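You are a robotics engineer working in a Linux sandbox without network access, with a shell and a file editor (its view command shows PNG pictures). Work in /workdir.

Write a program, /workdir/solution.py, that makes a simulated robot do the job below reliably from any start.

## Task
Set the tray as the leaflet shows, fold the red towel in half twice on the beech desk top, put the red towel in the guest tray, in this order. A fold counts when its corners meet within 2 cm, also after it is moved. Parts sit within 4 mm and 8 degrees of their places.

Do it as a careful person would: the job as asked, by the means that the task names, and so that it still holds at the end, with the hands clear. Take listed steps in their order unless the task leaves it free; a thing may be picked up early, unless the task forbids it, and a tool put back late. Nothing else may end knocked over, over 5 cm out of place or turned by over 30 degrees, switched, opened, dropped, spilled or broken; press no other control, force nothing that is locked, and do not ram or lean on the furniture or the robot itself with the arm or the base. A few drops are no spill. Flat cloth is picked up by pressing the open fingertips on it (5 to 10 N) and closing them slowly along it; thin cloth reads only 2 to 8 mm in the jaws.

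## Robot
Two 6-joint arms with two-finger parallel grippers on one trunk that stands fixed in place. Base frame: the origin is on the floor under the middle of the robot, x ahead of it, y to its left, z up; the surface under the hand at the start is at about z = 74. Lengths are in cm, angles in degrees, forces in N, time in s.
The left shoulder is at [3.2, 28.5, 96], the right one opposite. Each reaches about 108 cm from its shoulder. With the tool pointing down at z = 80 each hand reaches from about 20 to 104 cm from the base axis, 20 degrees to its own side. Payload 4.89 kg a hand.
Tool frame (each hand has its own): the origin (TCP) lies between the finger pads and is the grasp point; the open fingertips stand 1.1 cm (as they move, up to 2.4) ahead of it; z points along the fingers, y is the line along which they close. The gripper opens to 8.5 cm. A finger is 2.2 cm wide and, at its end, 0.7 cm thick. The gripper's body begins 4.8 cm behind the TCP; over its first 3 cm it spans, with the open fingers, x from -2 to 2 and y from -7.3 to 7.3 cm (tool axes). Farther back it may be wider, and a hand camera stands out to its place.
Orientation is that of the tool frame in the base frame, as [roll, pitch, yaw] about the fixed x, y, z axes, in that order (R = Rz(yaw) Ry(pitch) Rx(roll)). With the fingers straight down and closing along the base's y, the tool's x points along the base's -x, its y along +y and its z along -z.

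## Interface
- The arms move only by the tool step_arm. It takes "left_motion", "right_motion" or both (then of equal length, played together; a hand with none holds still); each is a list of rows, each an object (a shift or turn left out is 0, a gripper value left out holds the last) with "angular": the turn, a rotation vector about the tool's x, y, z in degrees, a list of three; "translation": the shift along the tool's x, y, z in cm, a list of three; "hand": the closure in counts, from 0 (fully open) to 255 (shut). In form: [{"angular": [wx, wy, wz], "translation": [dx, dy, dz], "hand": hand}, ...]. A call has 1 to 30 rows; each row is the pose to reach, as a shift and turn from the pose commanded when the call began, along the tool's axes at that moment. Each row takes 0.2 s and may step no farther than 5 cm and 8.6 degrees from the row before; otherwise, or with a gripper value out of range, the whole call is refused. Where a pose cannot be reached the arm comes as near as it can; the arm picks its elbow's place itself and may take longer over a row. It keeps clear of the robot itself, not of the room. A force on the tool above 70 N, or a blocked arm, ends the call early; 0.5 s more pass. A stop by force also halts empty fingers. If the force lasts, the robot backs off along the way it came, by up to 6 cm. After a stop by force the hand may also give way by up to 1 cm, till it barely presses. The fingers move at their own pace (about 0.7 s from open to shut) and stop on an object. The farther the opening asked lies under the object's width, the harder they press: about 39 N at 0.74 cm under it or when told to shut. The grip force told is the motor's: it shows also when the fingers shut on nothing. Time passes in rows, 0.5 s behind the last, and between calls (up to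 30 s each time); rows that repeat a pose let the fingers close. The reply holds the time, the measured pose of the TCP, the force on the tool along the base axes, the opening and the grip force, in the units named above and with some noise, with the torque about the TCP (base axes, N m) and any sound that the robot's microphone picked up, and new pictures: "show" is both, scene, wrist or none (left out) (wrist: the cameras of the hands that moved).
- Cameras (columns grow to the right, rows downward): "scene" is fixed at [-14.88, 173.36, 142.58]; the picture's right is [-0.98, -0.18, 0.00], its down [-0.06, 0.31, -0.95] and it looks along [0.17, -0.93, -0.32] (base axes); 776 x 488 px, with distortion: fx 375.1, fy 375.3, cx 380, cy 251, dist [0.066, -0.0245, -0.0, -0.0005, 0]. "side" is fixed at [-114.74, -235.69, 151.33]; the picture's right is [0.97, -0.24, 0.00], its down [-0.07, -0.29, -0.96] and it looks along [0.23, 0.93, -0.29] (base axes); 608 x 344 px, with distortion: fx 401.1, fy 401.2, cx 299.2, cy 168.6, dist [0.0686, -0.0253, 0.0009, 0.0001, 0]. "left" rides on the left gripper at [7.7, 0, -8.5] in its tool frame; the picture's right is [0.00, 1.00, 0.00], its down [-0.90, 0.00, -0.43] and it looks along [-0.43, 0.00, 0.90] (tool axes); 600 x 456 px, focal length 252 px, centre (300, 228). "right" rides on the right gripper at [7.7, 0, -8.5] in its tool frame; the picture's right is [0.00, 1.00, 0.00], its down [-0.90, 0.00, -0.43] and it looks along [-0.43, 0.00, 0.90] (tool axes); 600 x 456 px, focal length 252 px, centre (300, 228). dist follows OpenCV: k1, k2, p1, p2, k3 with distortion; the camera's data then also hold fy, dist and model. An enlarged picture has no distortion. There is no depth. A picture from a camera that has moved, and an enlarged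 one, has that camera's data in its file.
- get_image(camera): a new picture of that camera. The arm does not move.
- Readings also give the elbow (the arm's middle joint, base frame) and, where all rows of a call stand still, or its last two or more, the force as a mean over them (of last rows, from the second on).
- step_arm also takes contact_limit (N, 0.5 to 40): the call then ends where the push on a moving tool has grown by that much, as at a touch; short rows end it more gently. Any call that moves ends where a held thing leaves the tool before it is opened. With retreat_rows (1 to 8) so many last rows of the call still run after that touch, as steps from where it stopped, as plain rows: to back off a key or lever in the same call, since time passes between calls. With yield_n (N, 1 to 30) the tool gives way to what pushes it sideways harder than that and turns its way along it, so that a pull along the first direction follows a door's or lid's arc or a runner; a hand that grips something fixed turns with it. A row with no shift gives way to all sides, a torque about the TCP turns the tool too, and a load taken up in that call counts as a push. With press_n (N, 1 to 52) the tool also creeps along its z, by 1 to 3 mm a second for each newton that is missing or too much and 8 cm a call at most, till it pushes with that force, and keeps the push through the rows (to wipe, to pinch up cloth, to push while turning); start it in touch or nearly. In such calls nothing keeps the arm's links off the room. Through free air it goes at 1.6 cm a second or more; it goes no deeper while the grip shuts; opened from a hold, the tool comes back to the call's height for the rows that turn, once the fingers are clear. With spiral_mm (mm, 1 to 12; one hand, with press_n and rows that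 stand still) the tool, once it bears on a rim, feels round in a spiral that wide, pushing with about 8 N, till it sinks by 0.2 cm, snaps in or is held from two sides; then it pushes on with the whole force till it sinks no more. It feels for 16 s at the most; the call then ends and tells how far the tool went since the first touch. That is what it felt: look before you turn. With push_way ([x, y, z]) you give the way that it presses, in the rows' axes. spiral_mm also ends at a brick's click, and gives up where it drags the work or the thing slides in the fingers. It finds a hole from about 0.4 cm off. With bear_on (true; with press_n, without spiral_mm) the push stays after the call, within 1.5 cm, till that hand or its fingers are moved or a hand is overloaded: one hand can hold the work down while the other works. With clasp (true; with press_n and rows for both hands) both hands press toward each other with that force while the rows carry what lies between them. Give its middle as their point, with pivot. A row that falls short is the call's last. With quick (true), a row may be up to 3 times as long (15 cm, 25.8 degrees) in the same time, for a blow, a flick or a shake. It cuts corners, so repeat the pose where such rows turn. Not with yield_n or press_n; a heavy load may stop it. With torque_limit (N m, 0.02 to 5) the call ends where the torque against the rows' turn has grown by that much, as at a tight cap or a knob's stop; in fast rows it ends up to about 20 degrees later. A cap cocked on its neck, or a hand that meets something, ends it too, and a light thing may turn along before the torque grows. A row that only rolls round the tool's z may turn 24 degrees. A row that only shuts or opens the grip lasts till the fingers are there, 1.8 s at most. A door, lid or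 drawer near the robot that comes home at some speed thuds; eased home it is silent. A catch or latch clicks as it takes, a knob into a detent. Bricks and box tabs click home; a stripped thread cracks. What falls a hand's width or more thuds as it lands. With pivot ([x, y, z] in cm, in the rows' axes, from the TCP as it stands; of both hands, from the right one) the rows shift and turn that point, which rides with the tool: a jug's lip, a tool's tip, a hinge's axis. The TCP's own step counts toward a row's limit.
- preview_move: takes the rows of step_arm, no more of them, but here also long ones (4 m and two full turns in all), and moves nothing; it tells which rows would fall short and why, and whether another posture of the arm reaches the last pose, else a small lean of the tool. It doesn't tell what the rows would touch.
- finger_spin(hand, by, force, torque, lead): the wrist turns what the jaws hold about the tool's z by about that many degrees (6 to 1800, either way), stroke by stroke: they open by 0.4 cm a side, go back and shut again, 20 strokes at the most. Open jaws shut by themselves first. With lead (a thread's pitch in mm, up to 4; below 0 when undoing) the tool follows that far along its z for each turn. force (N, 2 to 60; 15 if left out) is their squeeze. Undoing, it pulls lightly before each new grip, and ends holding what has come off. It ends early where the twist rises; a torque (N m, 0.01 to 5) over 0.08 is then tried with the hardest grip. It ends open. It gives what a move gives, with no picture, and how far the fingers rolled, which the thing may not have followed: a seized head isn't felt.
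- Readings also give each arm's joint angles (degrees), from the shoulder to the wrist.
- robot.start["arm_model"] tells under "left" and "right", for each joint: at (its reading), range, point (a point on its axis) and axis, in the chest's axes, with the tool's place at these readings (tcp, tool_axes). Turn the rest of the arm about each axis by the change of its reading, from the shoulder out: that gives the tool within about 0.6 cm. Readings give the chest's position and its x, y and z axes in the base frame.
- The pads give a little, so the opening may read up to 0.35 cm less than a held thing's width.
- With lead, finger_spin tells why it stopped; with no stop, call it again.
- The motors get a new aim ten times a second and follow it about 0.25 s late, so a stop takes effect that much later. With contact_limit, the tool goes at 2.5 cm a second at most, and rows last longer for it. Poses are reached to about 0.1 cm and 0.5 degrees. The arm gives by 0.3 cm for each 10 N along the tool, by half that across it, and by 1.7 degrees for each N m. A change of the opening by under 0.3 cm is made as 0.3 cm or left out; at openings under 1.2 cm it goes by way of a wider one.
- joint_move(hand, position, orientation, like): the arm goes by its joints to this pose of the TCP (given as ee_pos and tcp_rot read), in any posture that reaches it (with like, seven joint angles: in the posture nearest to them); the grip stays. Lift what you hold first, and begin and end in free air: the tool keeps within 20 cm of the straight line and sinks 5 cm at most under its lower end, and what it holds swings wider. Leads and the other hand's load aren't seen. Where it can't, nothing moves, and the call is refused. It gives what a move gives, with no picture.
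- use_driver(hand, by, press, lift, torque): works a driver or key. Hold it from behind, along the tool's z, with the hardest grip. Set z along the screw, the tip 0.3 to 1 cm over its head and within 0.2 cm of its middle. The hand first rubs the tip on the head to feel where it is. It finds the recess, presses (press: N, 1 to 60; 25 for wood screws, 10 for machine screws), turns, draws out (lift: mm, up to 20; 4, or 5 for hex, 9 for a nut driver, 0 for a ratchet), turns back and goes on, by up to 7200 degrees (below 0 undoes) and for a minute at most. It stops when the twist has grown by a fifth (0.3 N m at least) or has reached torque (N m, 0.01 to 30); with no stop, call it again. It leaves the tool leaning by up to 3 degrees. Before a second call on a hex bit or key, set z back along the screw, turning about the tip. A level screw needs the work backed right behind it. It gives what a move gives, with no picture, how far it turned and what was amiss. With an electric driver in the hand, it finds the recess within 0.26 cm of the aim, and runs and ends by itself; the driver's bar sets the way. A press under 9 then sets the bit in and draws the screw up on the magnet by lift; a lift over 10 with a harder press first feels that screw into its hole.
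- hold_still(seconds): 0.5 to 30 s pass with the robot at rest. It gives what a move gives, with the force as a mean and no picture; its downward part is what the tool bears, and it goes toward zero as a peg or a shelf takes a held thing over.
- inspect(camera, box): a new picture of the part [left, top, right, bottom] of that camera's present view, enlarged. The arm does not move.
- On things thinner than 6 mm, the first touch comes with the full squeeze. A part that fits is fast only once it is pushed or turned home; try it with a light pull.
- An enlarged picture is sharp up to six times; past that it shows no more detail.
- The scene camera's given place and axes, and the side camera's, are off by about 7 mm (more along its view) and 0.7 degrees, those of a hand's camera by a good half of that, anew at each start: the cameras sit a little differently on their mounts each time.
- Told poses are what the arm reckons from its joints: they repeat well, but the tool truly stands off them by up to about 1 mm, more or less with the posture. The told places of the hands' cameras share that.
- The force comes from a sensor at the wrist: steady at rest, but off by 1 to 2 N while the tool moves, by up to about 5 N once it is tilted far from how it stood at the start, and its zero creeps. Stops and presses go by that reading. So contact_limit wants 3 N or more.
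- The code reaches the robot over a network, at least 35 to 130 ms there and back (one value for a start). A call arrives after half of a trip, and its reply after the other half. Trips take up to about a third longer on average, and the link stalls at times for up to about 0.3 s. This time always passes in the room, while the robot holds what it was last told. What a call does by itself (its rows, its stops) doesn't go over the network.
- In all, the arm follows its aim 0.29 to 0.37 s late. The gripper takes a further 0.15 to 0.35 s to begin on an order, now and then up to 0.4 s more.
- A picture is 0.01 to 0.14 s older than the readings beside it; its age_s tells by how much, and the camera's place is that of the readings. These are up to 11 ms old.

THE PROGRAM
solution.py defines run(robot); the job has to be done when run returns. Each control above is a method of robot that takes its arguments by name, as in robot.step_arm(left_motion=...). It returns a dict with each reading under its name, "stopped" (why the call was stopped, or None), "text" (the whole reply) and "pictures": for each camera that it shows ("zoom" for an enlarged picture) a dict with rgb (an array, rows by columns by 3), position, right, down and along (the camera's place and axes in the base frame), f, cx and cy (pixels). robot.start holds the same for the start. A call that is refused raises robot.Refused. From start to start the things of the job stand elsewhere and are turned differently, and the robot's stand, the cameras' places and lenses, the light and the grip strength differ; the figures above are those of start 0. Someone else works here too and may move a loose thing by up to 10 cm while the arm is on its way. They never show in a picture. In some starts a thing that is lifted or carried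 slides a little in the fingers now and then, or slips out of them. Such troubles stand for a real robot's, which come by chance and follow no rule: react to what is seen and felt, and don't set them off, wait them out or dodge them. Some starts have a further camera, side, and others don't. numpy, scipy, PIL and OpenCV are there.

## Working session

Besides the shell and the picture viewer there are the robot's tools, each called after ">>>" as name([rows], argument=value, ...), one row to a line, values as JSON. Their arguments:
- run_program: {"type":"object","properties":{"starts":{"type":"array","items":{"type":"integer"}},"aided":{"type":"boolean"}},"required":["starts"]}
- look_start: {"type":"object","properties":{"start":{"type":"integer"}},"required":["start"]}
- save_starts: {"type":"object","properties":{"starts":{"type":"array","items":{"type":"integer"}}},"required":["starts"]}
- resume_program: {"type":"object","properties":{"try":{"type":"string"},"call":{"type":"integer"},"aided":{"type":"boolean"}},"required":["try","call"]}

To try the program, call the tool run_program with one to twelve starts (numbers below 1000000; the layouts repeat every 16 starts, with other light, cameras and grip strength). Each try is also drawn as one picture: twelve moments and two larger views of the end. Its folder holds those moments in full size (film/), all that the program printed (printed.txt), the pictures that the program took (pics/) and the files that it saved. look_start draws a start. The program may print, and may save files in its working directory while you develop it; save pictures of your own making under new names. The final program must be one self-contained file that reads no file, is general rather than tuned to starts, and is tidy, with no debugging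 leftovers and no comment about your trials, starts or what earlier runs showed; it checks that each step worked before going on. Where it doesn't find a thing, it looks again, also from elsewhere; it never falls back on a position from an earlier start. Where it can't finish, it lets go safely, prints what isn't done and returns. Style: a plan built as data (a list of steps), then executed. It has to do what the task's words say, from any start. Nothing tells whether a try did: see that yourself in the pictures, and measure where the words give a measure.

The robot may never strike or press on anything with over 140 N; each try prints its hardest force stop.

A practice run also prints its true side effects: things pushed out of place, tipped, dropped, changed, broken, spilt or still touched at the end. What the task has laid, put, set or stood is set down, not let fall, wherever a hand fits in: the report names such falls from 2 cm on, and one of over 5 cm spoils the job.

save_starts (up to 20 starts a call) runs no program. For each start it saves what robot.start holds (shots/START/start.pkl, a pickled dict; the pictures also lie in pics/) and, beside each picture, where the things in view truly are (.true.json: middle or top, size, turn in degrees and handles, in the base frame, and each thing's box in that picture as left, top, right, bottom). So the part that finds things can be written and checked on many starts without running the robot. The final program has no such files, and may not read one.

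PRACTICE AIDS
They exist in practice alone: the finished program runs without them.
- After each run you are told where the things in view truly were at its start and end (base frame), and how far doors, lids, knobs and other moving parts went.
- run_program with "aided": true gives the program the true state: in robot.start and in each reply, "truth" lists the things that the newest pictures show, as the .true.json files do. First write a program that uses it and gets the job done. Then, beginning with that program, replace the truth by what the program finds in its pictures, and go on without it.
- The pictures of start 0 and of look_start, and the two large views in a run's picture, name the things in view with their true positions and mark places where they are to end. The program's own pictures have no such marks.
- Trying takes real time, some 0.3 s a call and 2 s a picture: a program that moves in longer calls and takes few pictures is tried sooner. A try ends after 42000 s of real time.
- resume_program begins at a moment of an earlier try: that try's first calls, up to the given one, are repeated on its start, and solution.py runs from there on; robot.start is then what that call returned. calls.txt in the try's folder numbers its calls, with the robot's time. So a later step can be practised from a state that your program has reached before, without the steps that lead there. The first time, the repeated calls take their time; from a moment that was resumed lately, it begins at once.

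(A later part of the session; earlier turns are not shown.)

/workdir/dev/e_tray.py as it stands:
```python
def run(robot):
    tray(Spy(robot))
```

```bash
cd /workdir && cat src/a_head.py src/b_motion.py src/d_bench.py
```

```text
"""Set the guest tea tray, fold the red towel twice and lay it in the tray.

Lengths are in cm and angles in degrees, in the robot's base frame.  A hand's pose is the
6-vector (x, y, z, yaw, lean x, lean y): at yaw 0 the hand camera looks along +x and the jaws
close along y; the lean is the way the fingers point off the vertical, its length the angle.
"""
import itertools
from dataclasses import dataclass, replace
from functools import cached_property, partial
from typing import Callable, Optional

import cv2
import numpy as np
from scipy import ndimage, optimize
from scipy.spatial.transform import Rotation

HANDS = ("left", "right")
SIDE = {"left": 1.0, "right": -1.0}
UP = np.array([0.0, 0.0, 1.0])
TOOL_DOWN = np.diag([-1.0, 1.0, -1.0])
DESK_GUESS = 74.0
OPEN = 8.5
FINGER_WIDTH = 2.2


class Trouble(Exception):
    """A step did not work out."""


# ---------------------------------------------------------------- geometry

def unit(vector):
    return np.asarray(vector, float) / max(np.linalg.norm(vector), 1e-9)


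def heading(angle):
    return np.array([np.cos(np.radians(angle)), np.sin(np.radians(angle))])


def bearing(vector):
    return float(np.degrees(np.arctan2(vector[1], vector[0])))


def wrap(angle, period=360.0):
    return (angle + period / 2) % period - period / 2


def across(vector):
    return np.array([-vector[1], vector[0]])


def gap(a, b):
    return float(np.linalg.norm(np.asarray(a)[:2] - np.asarray(b)[:2]))


def turned(xy, about, angle):
    offset = xy - about
    return about + offset[0] * heading(angle) + offset[1] * heading(angle + 90.0)


def pose_at(xy, z, yaw=0.0, lean=(0.0, 0.0)):
    return np.array([xy[0], xy[1], z, yaw, lean[0], lean[1]], float)


def shifted(pose, xy=(0.0, 0.0), z=0.0):
    return pose + np.array([xy[0], xy[1], z, 0.0, 0.0, 0.0])


def swing(lean):
    return Rotation.from_rotvec([lean[1], -lean[0], 0.0], degrees=True).as_matrix()


def axes_of(pose):
    return swing(pose[4:]) @ Rotation.from_euler("z", pose[3], degrees=True).as_matrix() @ TOOL_DOWN


def pose_of(point, axes, near_yaw):
    lean = unit(axes[:2, 2]) * np.degrees(np.arccos(np.clip(-axes[2, 2], -1.0, 1.0)))
    yaw = bearing((swing(lean).T @ axes @ TOOL_DOWN)[:, 0])
    return pose_at(point, point[2], near_yaw + wrap(yaw - near_yaw), lean)


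def tip_length(opening):
    """How far the fingertips stand ahead of the TCP at this opening."""
    return float(np.interp(opening, [0.0, 2.0, 4.5, 5.8, 7.0, 8.5], [2.45, 2.42, 2.2, 1.98, 1.68, 1.1]))


def tip_pose(xy, z, opening, yaw=0.0, lean=(0.0, 0.0)):
    """The pose that puts the point between the fingertips at this place."""
    pose = pose_at(xy, z, yaw, lean)
    pose[:3] -= tip_length(opening) * axes_of(pose)[:, 2]
    return pose


# ---------------------------------------------------------------- the arms

class Arms:
    """Moves the hands along paths of poses and keeps the newest readings."""

    STILL = {"translation": [0.0, 0.0, 0.0], "angular": [0.0, 0.0, 0.0]}
    GIVE = 0.055  # how far the told pose lies under the measured one for each newton of push

    def __init__(self, robot):
        self.robot = robot
        self.reply = robot.start
        self.halt = None
        self.aim = dict.fromkeys(HANDS, np.zeros(6))
        self.aim = {hand: self.measured(hand) for hand in HANDS}
        self.links = {hand: self._links(hand) for hand in HANDS}

    def _links(self, hand):
        model = self.robot.start["arm_model"][hand]
        point, axis = np.array(model["point"]), np.array(model["axis"])
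        tcp, along = np.array(model["tcp"]), np.array(model["tool_axes"])[2]
        hinge = unit(axis[1])
        wrist = (tcp - point[5]) @ along
        centre = tcp - wrist * along

        def span(a, b):
            return np.linalg.norm(np.cross(a - b, hinge))

        return {"shoulder": point[0] + self.robot.start["chest position"], "wrist": wrist,
                "aside": (centre - point[0]) @ hinge, "offset": span(centre, point[4]),
                "length": span(point[3], point[1]) + span(point[4], point[3])}

    def spare_reach(self, hand, pose):
        """How much longer the arm could stretch at this pose."""
        link, along = self.links[hand], axes_of(pose)[:, 2]
        centre = pose[:3] - link["wrist"] * along - link["shoulder"]
        turn = bearing(centre) - np.degrees(np.arcsin(link["aside"] / np.linalg.norm(centre[:2])))
        hinge = np.append(across(heading(turn)), 0.0)
        elbow_end = centre - link["offset"] * unit(np.cross(along, hinge))
        return link["length"] - np.linalg.norm(np.cross(elbow_end, hinge))

    def reaching(self, hand, xy, z, yaw, opening=0.0, lean=(0.0, 0.0)):
        """The pose with the fingertips' lowest edge at this place, leaning outward no more than the reach asks for.

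        Where it can, it leans so that both fingertips stay level.
        """
        outward = unit(np.asarray(xy)[:2] - self.links[hand]["shoulder"][:2])
        if opening and abs(outward @ heading(yaw)) > 0.6:
            outward = heading(yaw) * np.sign(outward @ heading(yaw))
        for angle in np.arange(0.0, 50.0, 2.0):
            pose = tip_pose(xy, z, opening, yaw, np.asarray(lean) + angle * outward)
            if self.spare_reach(hand, pose) > 2.0:
                break
        return shifted(pose, z=FINGER_WIDTH / 2 * abs(axes_of(pose)[2, 0]))

    def measured(self, hand):
        axes = Rotation.from_euler("xyz", self.reply[hand + "_tcp_rot"], degrees=True).as_matrix()
        return pose_of(self.reply[hand + "_ee_pos"], axes, self.aim[hand][3])

    def pose(self, hand):
        """The pose that the hand was last told to hold."""
        return self.aim[hand].copy()

    def force(self, hand):
        return np.array(self.reply[hand + "_force"], float)

    def opening(self, hand):
        return float(self.reply[hand + "_opening"])

    def holds_part(self, hand):
        """Whether the jaws press on something thicker than cloth."""
        return self.reply[hand + "_grasp_force"] > 6.0 and self.opening(hand) > 1.6

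    def _step(self, rows, **options):
        self.reply = self.robot.step_arm(**{hand + "_motion": r for hand, r in rows.items()}, **options)
        errors = {hand: self.measured(hand) - self.aim[hand] for hand in rows}
        short = "press_n" not in options and any(np.linalg.norm(error[:3]) > 1.0 for error in errors.values())
        self.halt = self.reply["stopped"] or ("it fell short" if short else None)
        for hand, error in errors.items():
            self.aim[hand] = self.aim[hand] + (1.0 if self.halt or "press_n" in options else 0.25) * error
            if "press_n" in options:
                self.aim[hand][2] -= self.GIVE * max(self.force(hand)[2], 0.0)
        return bool(self.halt)

    @staticmethod
    def _counts(opening):
        return int(np.clip(round(255 * (1 - opening / OPEN)), 0, 255))

    def move(self, paths, step=4.5, opening=None, **options):
        """Play equally long lists of poses together.  Returns True if the move was stopped."""
        paths = {hand: np.vstack([self.pose(hand), path]) for hand, path in paths.items()}
        legs = np.array([np.diff(path, axis=0) for path in paths.values()])
        shift = np.linalg.norm(legs[..., :3], axis=2) / step
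        turn = np.hypot(legs[..., 3], np.linalg.norm(legs[..., 4:], axis=2)) / 7.5
        clock = np.append(0.0, np.cumsum(np.maximum(shift, turn).max(axis=0) + 1e-6))
        ticks = np.linspace(0.0, clock[-1], int(np.ceil(clock[-1])) + 1)[1:]
        if "contact_limit" not in options:
            ticks = np.append(ticks[:-1], clock[-1] - np.array([0.25 * ticks[0], 0.0]))
        for part in np.array_split(ticks, int(np.ceil(len(ticks) / 30))):
            rows = {}
            for hand, path in paths.items():
                poses = np.array([np.interp(part, clock, column) for column in path.T]).T
                rows[hand] = [self._row(self.aim[hand], pose, opening) for pose in poses]
                self.aim[hand] = poses[-1]
            if self._step(rows, **options):
                return True
        return False

    def _row(self, start, pose, opening):
        axes = axes_of(start)
        turn = Rotation.from_matrix(axes.T @ axes_of(pose)).as_rotvec(degrees=True)
        row = {"translation": (axes.T @ (pose - start)[:3]).tolist(), "angular": turn.tolist()}
        return row if opening is None else dict(row, hand=self._counts(opening))

    def grip(self, hands, *openings, **options):
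        """Take the jaws through these openings with the hands at rest."""
        rows = [dict(self.STILL, hand=self._counts(opening)) for opening in openings]
        return self._step({hand: rows for hand in hands}, **options)

    def grip_moving(self, ends, start, end, **options):
        """Change the opening slowly while the hands go to these poses."""
        rows, shares = {}, np.linspace(0.0, 1.0, int(abs(start - end) / 0.45) + 2)[1:]
        for hand, last in ends.items():
            first, self.aim[hand] = self.aim[hand], last
            rows[hand] = [self._row(first, first + share * (last - first), start + share * (end - start)) for share in shares]
        return self._step(rows, **options)

    def rest(self, hands, rows=2, **options):
        return self._step({hand: [self.STILL] * rows for hand in hands}, **options)


# ---------------------------------------------------------------- the work place

class Bench:
    """The robot at the desk, with all that it has found out about the place."""

    def __init__(self, robot):
        self.robot = robot
        self.arms = Arms(robot)
        self.cameras = {hand: Camera() for hand in HANDS}
        self.desk = DESK_GUESS
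        self.places = {}
        self.seated = []
        self.wood = None
        self.front = None
        self.cloth = None
        self.folded = False
        self.farther = 0.0  # how much farther the towel is to jut out, after the jaws have missed a layer

    def shown(self, hand):
        """The picture that came with the last move."""
        return View(self.arms.reply["pictures"][hand], self.cameras[hand], self.arms.opening(hand))

    def look(self, hand):
        picture = self.robot.get_image(camera=hand)["pictures"][hand]
        return View(picture, self.cameras[hand], self.arms.opening(hand))

    def go(self, hand, *poses, **options):
        if self.arms.move({hand: list(poses)}, **options):
            raise Trouble(f"the {hand} hand was stopped: {self.arms.halt}")

    def go_both(self, paths, **options):
        if self.arms.move(paths, **options):
            raise Trouble(f"the hands were stopped: {self.arms.halt}")

    def raised(self, hand, height):
        pose = self.arms.pose(hand)
        pose[2] = max(pose[2], self.desk + height)
        return self.within_reach(hand, pose)

    def within_reach(self, hand, pose, spare=1.5):
        """The pose, drawn in toward the shoulder as far as the arm needs."""
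        inward = unit(self.arms.links[hand]["shoulder"][:2] - pose[:2])
        while self.arms.spare_reach(hand, pose) < spare:
            pose = shifted(pose, 0.5 * inward)
        return pose

    def view_from(self, hand, xy, height, yaw=0.0):
        pose = self.within_reach(hand, pose_at(xy, self.desk + height, yaw))
        self.go(hand, self.raised(hand, min(height, 16.0)), pose, opening=OPEN, show="wrist")
        return self.shown(hand)

    def overview(self):
        """Both hands look down on the whole desk."""
        paths = {hand: [self.raised(hand, 16.0), pose_at((77.0, 23.0 * SIDE[hand]), self.desk + 42.0)] for hand in HANDS}
        self.go_both(paths, opening=OPEN, show="wrist")
        views = [self.shown(hand) for hand in HANDS]
        for view in views:
            view.learn_tint(self.desk)
        self.wood = bare_wood(views, self.desk)
        return views

    def parked(self, hand):
        return pose_at((62.0, 42.0 * SIDE[hand]), self.desk + 28.0)

    def rings(self):
        """The point between the tray's two rings."""
        return np.mean([self.places[ring][:2] for ring in RINGS], axis=0)

    def bare_spot(self, near, but=None):
        """A place near this one with bare desk top all round it, and no part (but one) between it and the front edge."""
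        room = np.minimum(ndimage.distance_transform_edt(np.pad(self.wood, 1))[1:-1, 1:-1] * CELL, 8.0)
        for shape, place in self.places.items():
            if shape is not but:
                room = np.minimum(room, np.linalg.norm(np.minimum(GRID - place[:2], (0.0, np.inf)), axis=-1) - 3.0)
        room -= 0.15 * np.linalg.norm(GRID - near, axis=-1)
        return GRID[np.unravel_index(np.argmax(room), room.shape)]


def bare_wood(views, desk):
    """The cells of the work area where some view shows bare desk top."""
    grid = plane(WORK_X, WORK_Y, desk)
    wood = np.zeros(grid.shape[:2], bool)
    for view in views:
        wood |= view.sees(grid) & (sample(view.colour("wood"), view.project(grid)) > 0.5)
    return ndimage.binary_opening(wood, iterations=3)


def front_edge(views, desk):
    """The x at which the desk top begins."""
    wood = bare_wood(views, desk)[:, np.abs(WORK_Y) < 20.0]
    return float(np.median(WORK_X[np.argmax(wood, axis=0)])) + 2 * CELL


def find_things(views, desk):
    found = {}
    for shapes, foot in (((CUP, LID), desk), ((STRAINER, POT), desk), (RINGS, desk + TRAY_FLOOR)):
        found.update(spot_all(shapes, views, foot, taken=[place for place, _ in found.values()]))
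    return {shape: place for shape, (place, score) in found.items() if score > 0.3}


def feel_desk(bench):
    """Touch a bare spot of the desk with the open fingertips."""
    arms, xy = bench.arms, bench.bare_spot((70.0, -12.0))
    bench.go("right", *(tip_pose(xy, bench.desk + height, OPEN) for height in (10.0, 2.0)))
    if arms.move({"right": [tip_pose(xy, bench.desk - 2.0, OPEN)]}, step=0.25, contact_limit=4.0):
        arms.rest(["right"])
        give = 0.03 * max(arms.reply["right_force"][2], 0.0)
        bench.desk = arms.measured("right")[2] - tip_length(OPEN) + 0.3 * give
    bench.go("right", bench.raised("right", 14.0))


def survey(bench):
    """Find the parts and the rings from several sides, and calibrate the hand cameras on them."""
    views = bench.overview()
    for xy in ((70.0, -38.0), (80.0, -8.0), (62.0, -20.0), None):
        bench.places = find_things(views, bench.desk)
        missing = [shape.name for shape in PARTS + RINGS if shape not in bench.places]
        if not missing:
            break
        if xy is None:
            raise Trouble("not found: " + ", ".join(missing))
        views.append(bench.view_from("right", xy, 34.0))
    feel_desk(bench)
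    parts, rings = (np.mean([bench.places[shape][:2] for shape in group], axis=0) for group in (PARTS, RINGS))
    views += [bench.view_from("right", parts, height, yaw) for height, yaw in ((19.0, 70.0), (21.0, -70.0))]
    ring_view = bench.view_from("right", rings + (-4.0, 2.0), 16.0, -10.0)
    bench.go("right", bench.parked("right"))
    views += [bench.view_from("left", parts + (-3.0, 7.0), height, yaw) for height, yaw in ((19.0, -90.0), (21.0, 40.0))]
    bench.go("left", bench.parked("left"))
    bench.places.update(find_things(views, bench.desk))
    for ring, (place, score) in spot_all(RINGS, [ring_view], bench.desk + TRAY_FLOOR).items():
        if score > 0.3:
            bench.places[ring] = place
    calibrate(views + [ring_view], bench.places)
    bench.front = front_edge(views[:2], bench.desk)
```

```bash
cd /workdir && cat src/c_vision.py
```

```text
# ---------------------------------------------------------------- pictures

CELL = 0.25
WORK_X = np.arange(50.0, 112.0, CELL)
WORK_Y = np.arange(-66.0, 66.0, CELL)


def plane(xs, ys, z):
    """A level grid of points: its rows run along x, its columns along y."""
    x, y = np.meshgrid(xs, ys, indexing="ij")
    return np.stack([x, y, np.full_like(x, z)], axis=-1)


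GRID = plane(WORK_X, WORK_Y, 0.0)[..., :2]


def sample(image, pixels):
    pixels = np.asarray(pixels, np.float32)
    return cv2.remap(image, pixels[..., 0], pixels[..., 1], cv2.INTER_LINEAR, borderMode=cv2.BORDER_REPLICATE)


def ramp(value, low, high):
    return np.clip((value - low) / (high - low), 0.0, 1.0)


class Camera:
    """What is known of a hand camera: its error on the mount, and the desk's tint as it sees it."""

    def __init__(self):
        self.mount = np.zeros(6)
        self.tint = None


class View:
    """One picture of a hand camera."""

    def __init__(self, picture, camera, opening):
        self.camera, self.opening = camera, opening
        self.told_eye = np.array(picture["position"], float)
        told = np.array([picture["right"], picture["down"], picture["along"]], float).T
        self.told_axes = Rotation.from_matrix(told).as_matrix()
        self.focal = float(picture["f"])
        self.centre = np.array([picture["cx"], picture["cy"]], float) - 0.5
        self.tone = np.log(cv2.GaussianBlur(picture["rgb"].astype(np.float32), (0, 0), 0.8) + 6.0)
        self.size = np.array(self.tone.shape[1::-1])

    @property
    def eye(self):
        return self.told_eye + self.told_axes @ self.camera.mount[:3]

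    @property
    def axes(self):
        return self.told_axes @ Rotation.from_rotvec(self.camera.mount[3:], degrees=True).as_matrix()

    def project(self, points):
        local = (points - self.eye) @ self.axes
        return self.centre + self.focal * local[..., :2] / np.maximum(local[..., 2:], 0.1)

    def sees(self, points):
        """Whether these points lie in the picture and clear of the hand's own fingers."""
        pixels, slit = self.project(points), self.opening / 2
        aside, down = np.moveaxis((pixels - self.centre) / self.focal, -1, 0)
        depth = np.minimum((points - self.eye) @ self.axes[:, 2], 15.0)
        between = (np.abs(aside) * depth < slit - 0.15) & (down < 0.62)
        beside = (np.abs(aside) > 0.15 * slit + 0.1) & (down < 0.3)
        inside = np.all((pixels > 1) & (pixels < self.size - 2), axis=-1) & (depth > 1.0)
        return inside & ((down < 0.1) | between | beside)

    def chroma(self):
        return np.stack([self.tone[..., 0] - self.tone[..., 1], self.tone[..., 2] - self.tone[..., 1]], axis=-1)

    def learn_tint(self, desk):
        grid = plane(np.arange(62.0, 92.0), np.arange(-25.0, 45.0), desk)
        self.camera.tint = np.median(sample(self.chroma(), self.project(grid))[self.sees(grid)], axis=0)

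    def colour(self, name):
        """How much each pixel looks like a material, from 0 to 1, whatever the shadows."""
        red, blue = np.moveaxis(self.chroma() - self.camera.tint, -1, 0)
        if name == "clay":
            return ramp(red, 0.08, 0.22)
        if name == "grey":
            return ramp(blue - red, 0.15, 0.42)
        if name == "light grey":
            return self.colour("grey") * ramp(self.tone[..., 1] - np.percentile(self.tone[..., 1], 75), -1.1, -0.6)
        if name == "gold":
            return ramp(-blue, -0.2, 0.4)
        if name == "wood":
            return (1 - ramp(np.abs(blue - red), 0.15, 0.25)) * (1 - ramp(red + 0.65 * blue, 0.08, 0.16))
        pale = ramp(blue + 0.25 * red, 0.06, 0.16)
        return pale if name == "pale" else pale * ramp(red + 0.65 * blue, 0.05, 0.15)


# ---------------------------------------------------------------- round things

@dataclass(frozen=True)
class Round:
    """A turned shape.  Heights count from its foot."""

    name: str
    colour: str
    face: tuple          # inner radius, outer radius and height of its face as seen from above
    edges: tuple         # radius and height of each sharp circle
    height: float
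    profile: tuple = ()  # radius and height of the circles that make its silhouette
    width: float = 0.0   # where the jaws take it
    tips: float = 0.0    # height of the fingertips there
    belt: float = 0.0    # height at which the jaws take it, at its full width, once it has tipped over
    rests: tuple = ()    # the tilts at which it can then lie


CUP = Round("clay cup", "clay", (0.0, 2.9, 7.2), ((2.89, 7.2), (2.5, 7.14)), 7.2,
            ((2.0, 0.0), (2.8, 1.95), (2.89, 7.2)), 5.8, 4.0, 4.0, (89.0, 180.0))
STRAINER = Round("tea strainer", "grey", (0.0, 2.9, 4.9), ((2.93, 4.8), (2.18, 4.7)), 4.9,
                 ((2.0, 0.05), (2.93, 4.1), (2.93, 4.8)), 5.8, 4.15, 4.4, (77.0, 180.0))
LID = Round("clay lid", "clay", (0.0, 2.9, 1.1), ((2.89, 1.13), (1.0, 2.84)), 3.0,
            ((2.87, 0.83), (2.89, 1.13)), 2.0, 1.45, 1.0, (138.0, 180.0))
POT = Round("sugar pot", "grey", (0.0, 2.2, 3.8), ((1.93, 4.25),), 5.6,
            ((1.63, 0.0), (2.18, 1.35), (2.22, 3.0), (1.93, 4.25), (0.4, 5.57)), 4.4, 1.9, 2.4, (90.0,))
BIG_RING = Round("large ring", "gold", (2.17, 2.97, 0.75), ((2.97, 0.77), (2.17, 0.5)), 0.8)
SMALL_RING = Round("small ring", "gold", (1.75, 2.48, 0.75), ((2.48, 0.77), (1.75, 0.5)), 0.8)
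PARTS = (CUP, STRAINER, LID, POT)
RINGS = (BIG_RING, SMALL_RING)
TRAY_FLOOR = 0.5
LEVEL = np.eye(5)[:2]


def spot(shape, views, foot, near=None, within=3.0, taken=()):
    """Where the shape's face stands out best from its surroundings, and how well (0 to 1)."""
    xs, ys = WORK_X, WORK_Y
    if near is not None:
        xs, ys = (c + np.arange(-within - 4.5, within + 4.6, CELL) for c in near[:2])
    inner, outer, height = shape.face
    radius = np.hypot(*np.mgrid[-17:18, -17:18]) * CELL
    face = (radius >= inner) & (radius <= outer - 0.1)
    around = (radius < inner - 0.3) | (radius > outer + 0.3) & (radius < outer + 1.1)
    grid = plane(xs, ys, foot + height)
    total, weight = np.zeros(grid.shape[:2]), np.zeros(grid.shape[:2])
    for view in views:
        seen = view.sees(grid).astype(np.float32)
        value = sample(view.colour(shape.colour), view.project(grid)) * seen
        kernels = [(k / k.sum()).astype(np.float32) for k in (face, around)]
        shares = [cv2.filter2D(seen, -1, k, borderType=cv2.BORDER_CONSTANT) for k in kernels]
        means = [cv2.filter2D(value, -1, k) / np.maximum(s, 0.05) for k, s in zip(kernels, shares)]
        trust = ramp(shares[0], 0.5, 0.9) * ramp(shares[1], 0.2, 0.6)
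        total += trust * (means[0] - means[1])
        weight += trust
    score = total / np.maximum(weight, max(1.0, 0.6 * len(views)))
    if near is not None:
        score[np.linalg.norm(grid[..., :2] - near[:2], axis=-1) > within] = -1.0
    for other in taken:
        score[np.linalg.norm(grid[..., :2] - other[:2], axis=-1) < 4.4] = -1.0
    best = np.unravel_index(np.argmax(score), score.shape)
    return np.append(grid[best][:2], foot), float(score[best])


def spot_all(shapes, views, foot, taken=()):
    """Find look-alike shapes together, each at a place of its own: {shape: (foot, score)}."""
    def in_order(order):
        found = {}
        for shape in order:
            found[shape] = spot(shape, views, foot, taken=[*taken, *(place for place, _ in found.values())])
        return found

    return max(map(in_order, itertools.permutations(shapes)), key=lambda f: sum(score for _, score in f.values()))


def posed(points, state):
    """Points of a shape in the base frame.  Its state is its foot and its tilt, five numbers."""
    return state[:3] + points @ swing(state[3:]).T


def circles(radii_and_heights, count):
    angle = np.linspace(0.0, 2 * np.pi, count, endpoint=False)
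    radial = np.stack([np.cos(angle), np.sin(angle), 0 * angle], axis=-1)
    return np.vstack([radius * radial + height * UP for radius, height in radii_and_heights])


def outline(shape, view, state):
    """Points of the shape that show as edges, with their pixels and the edges' normals there."""
    points = circles(shape.edges, 48)
    if shape.profile:
        skin = circles(shape.profile, 180)
        outermost = np.argmax(view.project(posed(skin, state)) @ circles([(1.0, 0.0)], 64)[:, :2].T, axis=0)
        points = np.vstack([points, skin[outermost]])
    pixels = view.project(posed(points, state))
    along = view.project(posed(points + 0.02 * np.cross(UP, points), state)) - pixels
    normals = np.stack([along[:, 1], -along[:, 0]], axis=-1)
    return points, pixels, normals / np.linalg.norm(normals, axis=1, keepdims=True)


def snap(shape, view, state, changes):
    """Among these changes of the state, the one that lays the outline best on the picture's edges."""
    points, _, normals = outline(shape, view, state)
    placed = posed(points, state)
    seen = view.sees(placed)
    if seen.sum() < 8:
        return changes[0] * 0.0
    placed, normals = placed[seen], normals[seen]
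    turns = np.radians(changes[:, [4, 3, 3]] * [1.0, -1.0, 0.0])
    pixels = view.project(placed + changes[:, None, :3] + np.cross(turns[:, None], placed - state[:3]))
    contrast = np.linalg.norm(sample(view.tone, pixels + normals) - sample(view.tone, pixels - normals), axis=-1)
    cost = 0.02 * np.linalg.norm(changes[:, :3], axis=1) + 0.002 * np.linalg.norm(changes[:, 3:], axis=1)
    return changes[np.argmax(np.sqrt(np.minimum(contrast, 0.6)).mean(axis=1) - cost)]


def trace(shape, view, state):
    """The picture's edges next to the outline (points on the shape, pixels, normals), and its size."""
    points, pixels, normals = outline(shape, view, state)
    reach = np.clip(0.16 * view.focal / np.linalg.norm(state[:3] + shape.height * UP - view.eye), 1.8, 4.0)
    steps = np.linspace(-reach, reach, 17)
    line = pixels[:, None] + steps[None, :, None] * normals[:, None]
    half = 0.7 * normals[:, None]
    contrast = np.linalg.norm(sample(view.tone, line + half) - sample(view.tone, line - half), axis=-1)
    peak = contrast.argmax(axis=1)
    keep = view.sees(posed(points, state)) & (peak > 0) & (peak < len(steps) - 1) & (contrast.max(axis=1) > 0.04)
    return (points[keep], line[np.arange(len(peak)), peak][keep], normals[keep]), len(points)


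def misfit(view, traced, state):
    points, pixels, normals = traced
    return np.sum((view.project(posed(points, state)) - pixels) * normals, axis=1)


def upright(foot):
    return np.append(foot, [0.0, 0.0])


def measure(shape, view, state, reach=0.8, ways=LEVEL):
    """Fit the shape to one picture: its new state, and the share of its outline that agrees.

    It is sought along the given ways of changing the state, and then fitted along these and level.
    """
    ticks = np.linspace(-reach, reach, 2 * int(round(reach / (0.05 * len(ways)))) + 1)
    start, free = state, np.vstack([LEVEL, ways[np.any(ways[:, 2:], axis=1)]])
    state = state + snap(shape, view, state, np.array(list(itertools.product(ticks, repeat=len(ways)))) @ ways)
    for _ in range(3):
        traced, count = trace(shape, view, state)
        if len(traced[0]) < 12:
            return start, 0.0

        def errors(values):
            changed = state + values @ free
            return np.append(misfit(view, traced, changed), (changed - start)[2:] * [2.0, 0.2, 0.2])

        state = state + optimize.least_squares(errors, np.zeros(len(free)), loss="cauchy", f_scale=0.5).x @ free
    return state, np.sum(np.abs(misfit(view, traced, state)) < 0.9) / count


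def skin(shape):
    return circles(shape.profile + shape.edges, 36)


def resting(shape, xy, floor, tilt):
    """The state of the shape as it rests with this tilt, the middle of its belt over this place."""
    turn = swing(tilt)
    lowest = np.min(skin(shape) @ turn[2]) if np.any(tilt) else 0.0
    return np.array([*(xy - shape.belt * turn[:2, 2]), floor - lowest, *tilt])


def plainness(shape, view, image, state, shifts):
    """For each level shift of the shape, how plainly its silhouette shows in the view's image of tone and colour."""
    hull = cv2.convexHull(view.project(posed(skin(shape), state)).astype(np.float32))[:, 0]
    hull = np.vstack([hull, hull[0]])
    lengths = np.append(0.0, np.cumsum(np.linalg.norm(np.diff(hull, axis=0), axis=1)))
    pixels = np.stack([np.interp(np.linspace(0.0, lengths[-1], 64, endpoint=False), lengths, column) for column in hull.T], axis=-1)
    along = np.roll(pixels, -1, axis=0) - np.roll(pixels, 1, axis=0)
    outward = 2.0 * along[:, ::-1] * [1.0, -1.0] / np.linalg.norm(along, axis=1, keepdims=True)
    belt = posed(shape.belt * UP, state)
    pixels = pixels + (view.project(belt + np.pad(shifts, ((0, 0), (0, 1)))) - view.project(belt))[:, None]
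    step = sample(image, pixels - outward) - sample(image, pixels + outward)
    return np.mean(np.sqrt(np.minimum(np.linalg.norm(step[..., :3], axis=-1), 0.6)) + step[..., 3], axis=1)


def how_it_lies(shape, views, guess):
    """The state of a part near this place, upright or tipped over, and how plainly the views show it so."""
    images = {view: np.dstack([view.tone, view.colour(shape.colour)]).astype(np.float32) for view in views}

    def best_near(xy, tilt, reach):
        shifts, state = plane(*[np.linspace(-reach, reach, 21)] * 2, 0.0)[..., :2].reshape(-1, 2), resting(shape, xy, guess[2], tilt)
        scores = np.mean([plainness(shape, view, image, state, shifts) for view, image in images.items()], axis=0)
        return scores.max(), xy + shifts[scores.argmax()], tilt

    tilts = [np.zeros(2)] + [tilt * heading(way) for tilt in shape.rests for way in range(0, 360 if tilt < 180.0 else 1, 10)]
    score, xy, tilt = max((best_near(*best_near(guess[:2], tilt, 3.0)[1:], 0.6) for tilt in tilts), key=lambda fit: fit[0])
    return resting(shape, xy, guess[2], tilt), float(score)


def calibrate(views, places):
    """Adjust the cameras' mounts and the places of the shapes till all views agree."""
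    cameras = list(dict.fromkeys(view.camera for view in views))
    shapes = list(places)
    for reach in (1.2, 0.3):
        sightings = []
        for view, shape in itertools.product(views, shapes):
            state, share = measure(shape, view, upright(places[shape]), reach)
            if share > 0.4:
                sightings.append((view, shape, trace(shape, view, state)[0]))
        start = np.array([places[shape][:2] for shape in shapes])

        def errors(values):
            mounts, shifts = values[:6 * len(cameras)].reshape(-1, 6), values[6 * len(cameras):].reshape(-1, 2)
            for camera, mount in zip(cameras, mounts):
                camera.mount = mount.copy()
            for shape, xy in zip(shapes, start + shifts):
                places[shape] = np.append(xy, places[shape][2])
            fits = [misfit(view, traced, upright(places[shape])) for view, shape, traced in sightings]
            return np.concatenate(fits + [(mounts * [3.0, 3.0, 1.2, 3.0, 3.0, 3.0]).ravel(), 0.1 * shifts.ravel()])

        values = np.concatenate([camera.mount for camera in cameras] + [0.0 * start.ravel()])
        errors(optimize.least_squares(errors, values, loss="soft_l1", f_scale=0.7).x)
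```

```bash
cd /workdir && cat src/e_tray.py src/f_cloth.py
```

```text
# ---------------------------------------------------------------- setting the tray

@dataclass(frozen=True)
class Seat:
    """One step of the leaflet: a part, what it goes into, and how high it then stands in that."""

    part: Round
    base: Round
    rise: float
    yaw: float = 0.0


@dataclass
class Hold:
    """How a part sits in the right hand: its foot in the tool frame, and the pitch that stands it upright."""

    foot: np.ndarray
    pitch: float

    def pose(self, xy, z, yaw):
        pose = pose_at(xy, z, yaw, self.pitch * heading(yaw))
        pose[:3] -= axes_of(pose) @ self.foot
        return pose

    def state(self, pose):
        return np.append(pose[:3] + axes_of(pose) @ self.foot, pose[4:] - self.pitch * heading(pose[3]))


OVER_PARTS = CUP.height + 1.6
BESIDE_SEAT = np.array([-1.5, 7.5, 0.0])
SQUEEZE = 0.8  # how far under a part's width the jaws are told to close


def grasp_pose(part, foot, yaw, pitch):
    return tip_pose(foot, foot[2] + part.tips, part.width, yaw, pitch * heading(yaw))


def choose_grasp(bench, seat):
    """A yaw that keeps the fingers clear of the other parts, and the least pitch that reaches both ends."""
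    part, foot = seat.part, bench.places[seat.part]
    target = bench.places[seat.base] + seat.rise * UP

    def room(yaw):
        jaws, least = across(heading(yaw)), 2.0
        for other in PARTS:
            offset, top = bench.places[other][:2] - foot[:2], bench.places[other][2] + other.height - foot[2]
            for half_span, half_width, low in ((part.width / 2 + 2.5, 1.2, part.tips - 0.5), (6.3, 2.0, part.tips + 3.0)):
                if other is not part and top > low:
                    nearest = jaws * np.clip(offset @ jaws, -half_span, half_span)
                    least = min(least, gap(offset, nearest) - half_width - other.face[1])
        return least - 0.004 * abs(yaw - seat.yaw)

    for pitch in (0.0, 5.0, 10.0, 15.0, 20.0, 25.0):
        def reaches(place, yaw, lift):
            return bench.arms.spare_reach("right", shifted(grasp_pose(part, place, yaw, pitch), z=lift)) > 1.5

        yaws = [yaw for yaw in np.arange(-90.0, 91.0, 10.0) if reaches(foot, yaw, OVER_PARTS - part.tips)]
        roomy = yaws and room(max(yaws, key=room)) > 0.3 - pitch / 25
        if roomy and reaches(target, seat.yaw, 7.0) and reaches(target + BESIDE_SEAT, 0.0, 7.0):
            return max(yaws, key=room), pitch
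    raise Trouble(f"the {part.name} or its place is out of reach")


def sight(bench, shape, view, within):
    """The shape's foot as a close view shows it, at most so far from where it was; None if it is not there."""
    was = bench.places[shape]
    others = [place for other, place in bench.places.items() if other.colour == shape.colour and gap(place, was) > 4.0]
    guess, score = spot(shape, [view], was[2], near=was, within=within, taken=others)
    fits = [measure(shape, view, upright(foot), 0.7) for foot in ([was, guess] if score > 0.2 else [was])]
    state, share = max(fits, key=lambda fit: fit[1])
    note('   sight', shape.name, state[:3].round(2), 'was', was.round(2), 'share %.2f score %.2f' % (share, score))
    return state[:3] if share > 0.38 else None


def ground(bench, xy):
    """The height of what a part stands on at this place: the tray's floor or the desk."""
    offset = xy[:2] - bench.rings()
    return bench.desk + TRAY_FLOOR * (-30.3 < offset[0] < 6.0 and abs(offset[1]) < 10.0)


def search(bench, part):
    """The state of a part that is not where it was.  Look under the hand, then from further sides, and closely at each guess."""
    others = [bench.places[other] for other in PARTS if other is not part and other.colour == part.colour]
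    part = replace(part, colour=part.colour.replace("grey", "light grey"))  # it may lie on the dark grey tray
    for xy, yaw in ((bench.arms.pose("right")[:2], 0.0), ((78.0, -25.0), 0.0), ((74.0, -4.0), 20.0), ((70.0, -45.0), -20.0)):
        guess, score = spot(part, [bench.view_from("right", xy, 30.0, yaw)], bench.desk, taken=others)
        note('   search', part.name, guess.round(2), 'score %.2f' % score)
        if score > 0.25:
            views = [bench.view_from("right", guess[:2] + (3.0, aside), 19.0) for aside in (-8.0, 8.0)]
            state, score = how_it_lies(part, views, np.append(guess[:2], ground(bench, guess)))
            note('   lies', state.round(2), 'score %.2f' % score)
            if score > 0.8:
                return state
    raise Trouble(f"the {part.name} is not to be found")


def check_hold(bench, part):
    if not bench.arms.holds_part("right"):
        raise Trouble(f"the {part.name} is not in the jaws")


def let_down(bench):
    """Lower the right hand till what it holds bears on something, and open the jaws."""
    arms = bench.arms
    arms.move({"right": [shifted(arms.pose("right"), z=bench.desk - arms.pose("right")[2])]}, step=0.3, contact_limit=3.5)
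    arms.grip(["right"], arms.opening("right") + 0.4, arms.opening("right") + 1.8)


def tip_up(bench, part, state):
    """Take a part that has tipped over across its axis, and set it down on free desk top with the hand pitched.

    That stands it up from its side, or lays it on its side from its head.  Where the hand camera would
    be in the way of this, the part is only turned round.
    """
    arms, belt, width = bench.arms, posed(part.belt * UP, state), 2 * part.face[1]
    xy, shoulder = bench.bare_spot((bench.front + 15.0, -3.0), part), arms.links["right"]["shoulder"][:2]
    outward, facing = bearing(belt[:2] - shoulder), bearing(xy - shoulder) + 140.0
    twist = wrap(bearing(state[3:]) - outward)
    yaw = outward + (twist if abs(twist) < (100.0 if belt[0] > bench.front + 22.0 else 165.0) else wrap(twist + 180.0))
    ahead, tilt = heading(yaw), state[3:] @ heading(yaw)
    grasp = arms.reaching("right", belt[:2] + 0.55 * ahead, max(belt[2] - 1.2, ground(bench, belt) + 0.15), yaw, width, 22.0 * ahead)
    above = bench.within_reach("right", shifted(grasp, z=OVER_PARTS))
    bench.go("right", bench.raised("right", 16.0), above, shifted(grasp, z=5.5), opening=min(width + 3.0, OPEN))
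    arms.move({"right": [grasp]}, contact_limit=6.0)
    arms.grip(["right"], width + 0.5, width - SQUEEZE)
    check_hold(bench, part)
    pitch, grasp = np.clip(tilt, 0.0, 57.0 + grasp[4:] @ ahead), arms.pose("right")
    turn = Rotation.from_euler("z", facing - yaw, degrees=True).as_matrix() @ swing(-pitch * ahead)
    goal = resting(part, xy, bench.desk, (tilt - pitch) * heading(facing))
    down = pose_of(goal[:3] + turn @ (grasp[:3] - state[:3]), turn @ axes_of(grasp), facing)
    note('   tip_up', grasp.round(1), down.round(1))
    transit = [above, pose_at(down, above[2], yaw)] if gap(grasp, down) > 6.0 else [shifted(grasp, z=3.0)]
    bench.go("right", *transit, pose_at(down, down[2] + 3.5, facing), shifted(down, z=2.5), shifted(down, z=1.0), step=3.0)
    let_down(bench)
    back = shifted(arms.pose("right"), -4.0 * axes_of(down)[:2, 2], 4.0)
    bench.go("right", back, shifted(back, z=12.0), pose_at(down, bench.desk + 24.0), step=3.0)


def find_again(bench, part):
    """Find a part that is not where it was, and stand it up if it has tipped over."""
    for _ in range(5):
        if bench.arms.holds_part("right"):
            let_down(bench)
        bench.go("right", bench.raised("right", 17.0), opening=OPEN)
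        state = search(bench, part)
        bench.places[part] = state[:3]
        if not np.any(state[3:]):
            return
        tip_up(bench, part, state)
    raise Trouble(f"the {part.name} does not stay upright")


def pick(bench, seat):
    """Take the part, and return how it is held."""
    arms, part = bench.arms, seat.part
    for _ in range(4):
        aim, (yaw, pitch) = bench.places[part], choose_grasp(bench, seat)
        above = shifted(grasp_pose(part, aim, yaw, pitch), z=OVER_PARTS - part.tips)
        transit = shifted(above, z=max(0.0, min(arms.pose("right")[2], bench.desk + 16.0) - above[2]))
        bench.go("right", bench.within_reach("right", transit), above, opening=OPEN, show="wrist")
        foot = sight(bench, part, bench.shown("right"), 11.0)
        if foot is None:
            raise Trouble(f"the {part.name} is not where it was")
        bench.places[part] = foot
        if gap(foot, aim) < 1.0:
            break
    above = shifted(above, foot - aim)
    bench.go("right", above, opening=min(part.width + 3.0, OPEN))
    if arms.move({"right": [grasp_pose(part, foot, yaw, pitch)]}, contact_limit=6.0, show="wrist"):
        raise Trouble(f"the fingers met something on the way down to the {part.name}")
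    state, share = measure(part, bench.shown("right"), upright(foot), 0.6)
    note('   between', (state[:3] - foot).round(2), 'share %.2f' % share)
    if share < 0.25:
        raise Trouble(f"the {part.name} is not between the fingers")
    if gap(state, foot) > 0.25:
        foot = bench.places[part] = state[:3]
        bench.go("right", grasp_pose(part, foot, yaw, pitch))
    arms.grip(["right"], part.width + 0.5, part.width - SQUEEZE)
    check_hold(bench, part)
    pose = arms.measured("right")
    return Hold(axes_of(pose).T @ (foot - pose[:3]) * [1.0, 0.0, 1.0], pitch)


def carry_height(bench, part, start, end):
    """The lowest height of the part's foot that clears the tray's rim and all parts near the way."""
    height, way = bench.desk + 3.2, end[:2] - start[:2]
    for other in PARTS:
        place = bench.places[other]
        nearest = start[:2] + way * np.clip((place[:2] - start[:2]) @ way / max(way @ way, 1e-6), 0.0, 1.0)
        distance = gap(place, nearest)
        if other is not part and distance < 10.5:
            height = max(height, place[2] + other.height + 1.3 - (0.0 if distance < 7.0 else part.tips))
    return height


def has_slid(bench, part, hold):
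    """See in the newest picture whether the part has slid or swung in the fingers; if so, update the hold."""
    check_hold(bench, part)
    pose, view = bench.arms.measured("right"), bench.shown("right")
    ahead, expected = heading(pose[3]), hold.state(pose)
    ways = np.array([[*ahead, 0.0, 0.0, 0.0], [0.0, 0.0, 1.0, 0.0, 0.0], [*(0.26 * part.tips * ahead), 0.0, *(15.0 * ahead)]])
    state, share = measure(part, view, expected, 0.2)
    loose, loose_share = measure(part, view, expected, 1.2, ways)
    note('   held', part.name, (state - expected).round(2), '%.2f' % share, (loose - expected).round(2), '%.2f' % loose_share)
    if loose_share > 1.3 * share + 0.05:
        state, share = loose, loose_share
    if share < 0.25 or np.linalg.norm((state - expected) * [1.0, 1.0, 0.6, 0.06, 0.06]) < 0.25:
        return False
    hold.foot = axes_of(pose).T @ (state[:3] - pose[:3]) * [1.0, 0.0, 1.0]
    hold.pitch = float((pose[4:] - state[3:]) @ ahead)
    return True


def sight_base(bench, seat, hold, height):
    """Hold the part beside its seat and see where that is.  The tray's other things move with it."""
    for lift in (0.0, 6.0, 12.0):
        was = bench.places[seat.base]
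        pose = bench.within_reach("right", hold.pose(was + BESIDE_SEAT, height + lift, 0.0), 0.5)
        bench.go("right", pose, step=3.0, show="wrist")
        has_slid(bench, seat.part, hold)
        foot = sight(bench, seat.base, bench.shown("right"), 2.0 + lift)
        if foot is not None:
            for shape in RINGS + tuple(bench.seated):
                bench.places[shape] = bench.places[shape] + (foot - was)
            return
    raise Trouble(f"the {seat.base.name} is not where it was")


def place(bench, seat, hold):
    """Carry the held part over and let it down into its seat."""
    arms, part, start = bench.arms, seat.part, bench.places[seat.part]
    rim = bench.places[seat.base][2] + seat.base.height
    height = carry_height(bench, part, start, bench.places[seat.base] + BESIDE_SEAT)
    bench.go("right", shifted(arms.pose("right"), z=height - start[2]), step=3.0)
    height = max(height, rim + 1.5)
    for attempt in range(3):
        sight_base(bench, seat, hold, height)
        target = bench.places[seat.base] + seat.rise * UP
        bench.go("right", *(hold.pose(target, z, seat.yaw) for z in (height, rim + 0.9)), step=2.5, show="wrist")
        if has_slid(bench, part, hold):
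            bench.go("right", hold.pose(target, rim + 0.9, seat.yaw), step=2.5)
        seated = hold.pose(target, target[2], seat.yaw)
        if not (target[2] + 1.0 < rim and arms.move({"right": [shifted(seated, z=0.8)]}, contact_limit=4.0)):
            arms.move({"right": [shifted(seated, z=-0.8)]}, step=0.25, contact_limit=3.5)
        check_hold(bench, part)
        note('   seat error', (arms.pose("right") - seated).round(2))
        if arms.pose("right")[2] < seated[2] + 0.3:
            break
        if attempt == 2:
            arms.rest(["right"], press_n=6.0, spiral_mm=4.0)
        else:
            bench.go("right", hold.pose(target, height, seat.yaw), step=2.5)
    bench.places[part] = hold.state(arms.pose("right"))[:3]
    release(bench, part)


def release(bench, part):
    bench.arms.grip(["right"], part.width + 0.4, part.width + 1.8)
    bench.go("right", shifted(bench.arms.pose("right"), z=part.height - part.tips + 2.5), step=2.5, show="wrist")


def put_back(bench, hold, foot):
    """Stand a held part on the desk again where it came from."""
    yaw, high = bench.arms.pose("right")[3], bench.desk + 12.0
    bench.go("right", bench.raised("right", 12.0 + hold.foot[2]), *(hold.pose(foot, z, yaw) for z in (high, foot[2] + 2.0)), step=3.0)
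    let_down(bench)


def is_seated(bench, seat, view):
    target = upright(bench.places[seat.base] + seat.rise * UP)
    state, share = measure(seat.part, view, target, 0.5)
    loose, loose_share = measure(seat.part, view, state, 0.2, np.diag([1.0, 1.0, 1.0, 10.0, 10.0])[2:])
    note('   seated?', seat.part.name, (state - target).round(2), '%.2f' % share, (loose - target).round(2), '%.2f' % loose_share)
    if share > 0.3:
        bench.places[seat.part] = state[:3]
    return share > 0.4 and gap(state, target) < 0.35 and np.linalg.norm(loose[3:]) < 6.0


def set_part(bench, seat):
    """Seat one part, and see that it sits."""
    part, hold, source, lost = seat.part, None, None, False
    for _ in range(7):
        try:
            if hold and bench.arms.holds_part("right"):
                put_back(bench, hold, source)
            hold = None
            if lost:
                find_again(bench, part)
            hold, source, lost = pick(bench, seat), bench.places[part], False
            place(bench, seat, hold)
            if is_seated(bench, seat, bench.shown("right")):
                bench.seated.append(part)
                return
        except Trouble as trouble:
            print("once more:", trouble)
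            lost = True
    raise Trouble(f"the {part.name} could not be seated")


# ---------------------------------------------------------------- seeing the towel

TOWEL_LONG, TOWEL_SHORT = 39.3, 27.5
AHEAD, LEFT = np.array([1.0, 0.0]), np.array([0.0, 1.0])
CORNERS = np.array([[1.0, 1.0], [-1.0, 1.0], [-1.0, -1.0], [1.0, -1.0]])


def disc(radius):
    ticks = np.arange(-round(radius / CELL), round(radius / CELL) + 1) * CELL
    return np.hypot(*np.meshgrid(ticks, ticks)) <= radius + 0.05


def within(xy, radius):
    return np.linalg.norm(GRID - xy[:2], axis=-1) < radius


@dataclass
class Corner:
    """A point of the silhouette that juts out, the way into the cloth from it, and its angle."""

    tip: np.ndarray
    inward: np.ndarray
    angle: float


@dataclass
class Box:
    """The rectangle that the silhouette fills best."""

    centre: np.ndarray
    axes: np.ndarray  # the directions of its sides: away from the robot, and to the left
    size: np.ndarray

    @property
    def skew(self):
        return bearing(self.axes[0])

    def corner(self, signs, inset=0.0):
        return self.centre + (np.asarray(signs) * (self.size / 2 - inset)) @ self.axes


class Cloth:
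    """The towel's silhouette and check pattern on the work area, as one view shows them."""

    def __init__(self, bench, view, height=0.3):
        grid = plane(WORK_X, WORK_Y, bench.desk + height)
        pixels, rings = view.project(grid), bench.rings()
        crockery = (GRID[..., 0] > rings[0] - 4.5) & (GRID[..., 1] < rings[1] + 11.0)
        self.view, self.seen = view, view.sees(grid)
        red = ndimage.binary_opening(self.seen & ~crockery & (sample(view.colour("towel"), pixels) > 0.5), disc(0.4))
        bright = sample(view.tone[..., 0], pixels)
        pale = (sample(view.colour("pale"), pixels) > 0.5) & (bright > np.sum(bright[red]) / max(red.sum(), 1) - 0.5)
        cloth = red | pale & self.seen & ndimage.binary_dilation(red, disc(1.0)) & (GRID[..., 0] > bench.front)
        patches, _ = ndimage.label(ndimage.binary_fill_holes(ndimage.binary_closing(cloth, disc(0.75))))
        self.mask = patches == 1 + np.argmax(np.bincount(patches.ravel(), minlength=2)[1:])
        self.points = GRID[self.mask]
        self.share = len(self.points) * CELL ** 2 / (TOWEL_LONG * TOWEL_SHORT)
        self.pattern = sample(view.chroma()[..., 0], pixels)

    def is_whole(self):
        return self.share > 0.08 and self.seen[ndimage.binary_dilation(self.mask, iterations=2)].all()

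    def corner_at(self, tip, radius=5.0):
        near = self.mask & within(tip, radius)
        return Corner(tip, unit(GRID[near].mean(axis=0) - tip), 360.0 * near.sum() / disc(radius).sum())

    def corners(self, radius=3.5):
        kernel = disc(radius).astype(np.float32)
        cover = cv2.filter2D(self.mask.astype(np.float32), -1, kernel / kernel.sum())
        cover[~self.mask] = 1.0
        tips = (cover == ndimage.minimum_filter(cover, size=int(6.0 / CELL))) & (cover < 0.42)
        return [self.corner_at(tip) for tip in GRID[tips]]

    def weave(self, xy, radius):
        """The direction of the uppermost stripes around a point, up to a quarter turn, and how evenly they run (0 to 1)."""
        slope = ndimage.sobel(self.pattern, 0) + 1j * ndimage.sobel(self.pattern, 1)
        slope = slope[ndimage.binary_erosion(self.mask, iterations=2) & within(xy, radius)]
        power = np.abs(slope) ** 2 + 1e-6
        mean = np.sum(slope ** 4 / power) / (power.sum() + 1e-6)
        return np.angle(mean, deg=True) / 4, abs(mean)

    def span(self, along, aside, low, high):
        """Where the cloth begins and ends along a direction, over a band of places across it."""
        position, offset = self.points @ along, self.points @ aside
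        lines = [position[np.abs(offset - middle) < 0.3] for middle in np.arange(low, high, 0.25)]
        ends = [(line.min(), line.max()) for line in lines if len(line)]
        if not ends:
            raise Trouble("the towel is out of shape")
        return np.median(ends, axis=0)

    @cached_property
    def box(self):
        angle, _ = self.weave(self.points.mean(axis=0), 25.0)
        axes = np.array([heading(angle), heading(angle + 90.0)])
        spans = np.array([self.span(along, aside, *np.percentile(self.points @ aside, (10, 90)))
                          for along, aside in (axes, axes[::-1])])
        return Box(spans.mean(axis=1) @ axes, axes, spans[:, 1] - spans[:, 0])

    def beside(self, axis, side, low=1.0, high=4.0):
        """Where the cloth begins and ends along one axis of its box, in a band inside one of the box's edges."""
        along, aside = self.box.axes[axis], side * self.box.axes[1 - axis]
        edge = self.box.centre @ aside + self.box.size[1 - axis] / 2
        return self.span(along, aside, edge - high, edge - low)

    def near_corners(self):
        """The left and the right end of the edge that is nearest to the robot."""
        tips = [self.points[np.argmax(self.points @ (-1.0, SIDE[hand]))] for hand in HANDS]
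        away, corners = -across(unit(tips[0] - tips[1])), []
        for hand, tip in zip(HANDS, tips):
            outward = SIDE[hand] * across(away)
            near = self.span(away, outward, tip @ outward - 3.0, tip @ outward - 0.5)[0]
            corners.append(near * away + self.span(outward, away, near + 0.5, near + 3.0)[1] * outward)
        return corners

    def shortfalls(self, size):
        """For each corner, how far the silhouette stays behind that of a sheet of this size."""
        offsets = (self.points - self.box.centre) @ self.box.axes.T
        return (np.sum(size) / 2 - np.max(offsets @ CORNERS.T, axis=0)) / np.sqrt(2.0)

    def stripes_along(self, start, end):
        """How plainly unbroken stripes run beside this line, as they do beside an edge that lies uppermost."""
        along = unit(end - start)
        inward = across(along) * np.sign((self.points.mean(axis=0) - start) @ across(along))
        way, depth = (GRID - start) @ along, (GRID - start) @ inward
        band = ndimage.binary_erosion(self.mask, iterations=2) & (way > 2.0) & (way < gap(start, end) - 9.0) & (np.abs(depth - 3.5) < 3.5)
        if band.sum() * CELL ** 2 < 60.0:
            return 0.0
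        values = (self.pattern[band] - self.pattern[band].mean()) / self.pattern[band].std()
        return max(abs(np.mean(values * np.exp(2j * np.pi * (depth + slope * way)[band] / period)))
                   for period in np.arange(3.6, 4.9, 0.2) for slope in np.linspace(-0.08, 0.08, 9))

    def neatness(self, corner):
        return self.weave(corner.tip + 3.5 * corner.inward, 3.5)[1]

    def free_edge(self):
        """The left and the right corner of a long edge that lies uppermost across the desk, or None."""
        choices = []
        for first, second in itertools.permutations(self.corners(), 2):
            length = gap(first.tip, second.tip)
            if 32.0 < length < 42.0 and abs(first.tip[1] - second.tip[1]) > 0.6 * length and self.neatness(first) > 0.38:
                stripes = self.stripes_along(first.tip, second.tip)
                score = stripes + 0.5 * (self.neatness(first) + self.neatness(second)) - 0.015 * abs(length - TOWEL_LONG)
                score += 0.15 * (self.share > 0.75 and first.tip[0] > self.box.centre[0])
                if stripes > 0.27:
                    choices.append((score - 0.004 * max(second.angle - 100.0, 0.0), first, second))
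        if choices:
            return sorted(max(choices, key=lambda choice: choice[0])[1:], key=lambda corner: -corner.tip[1])
```

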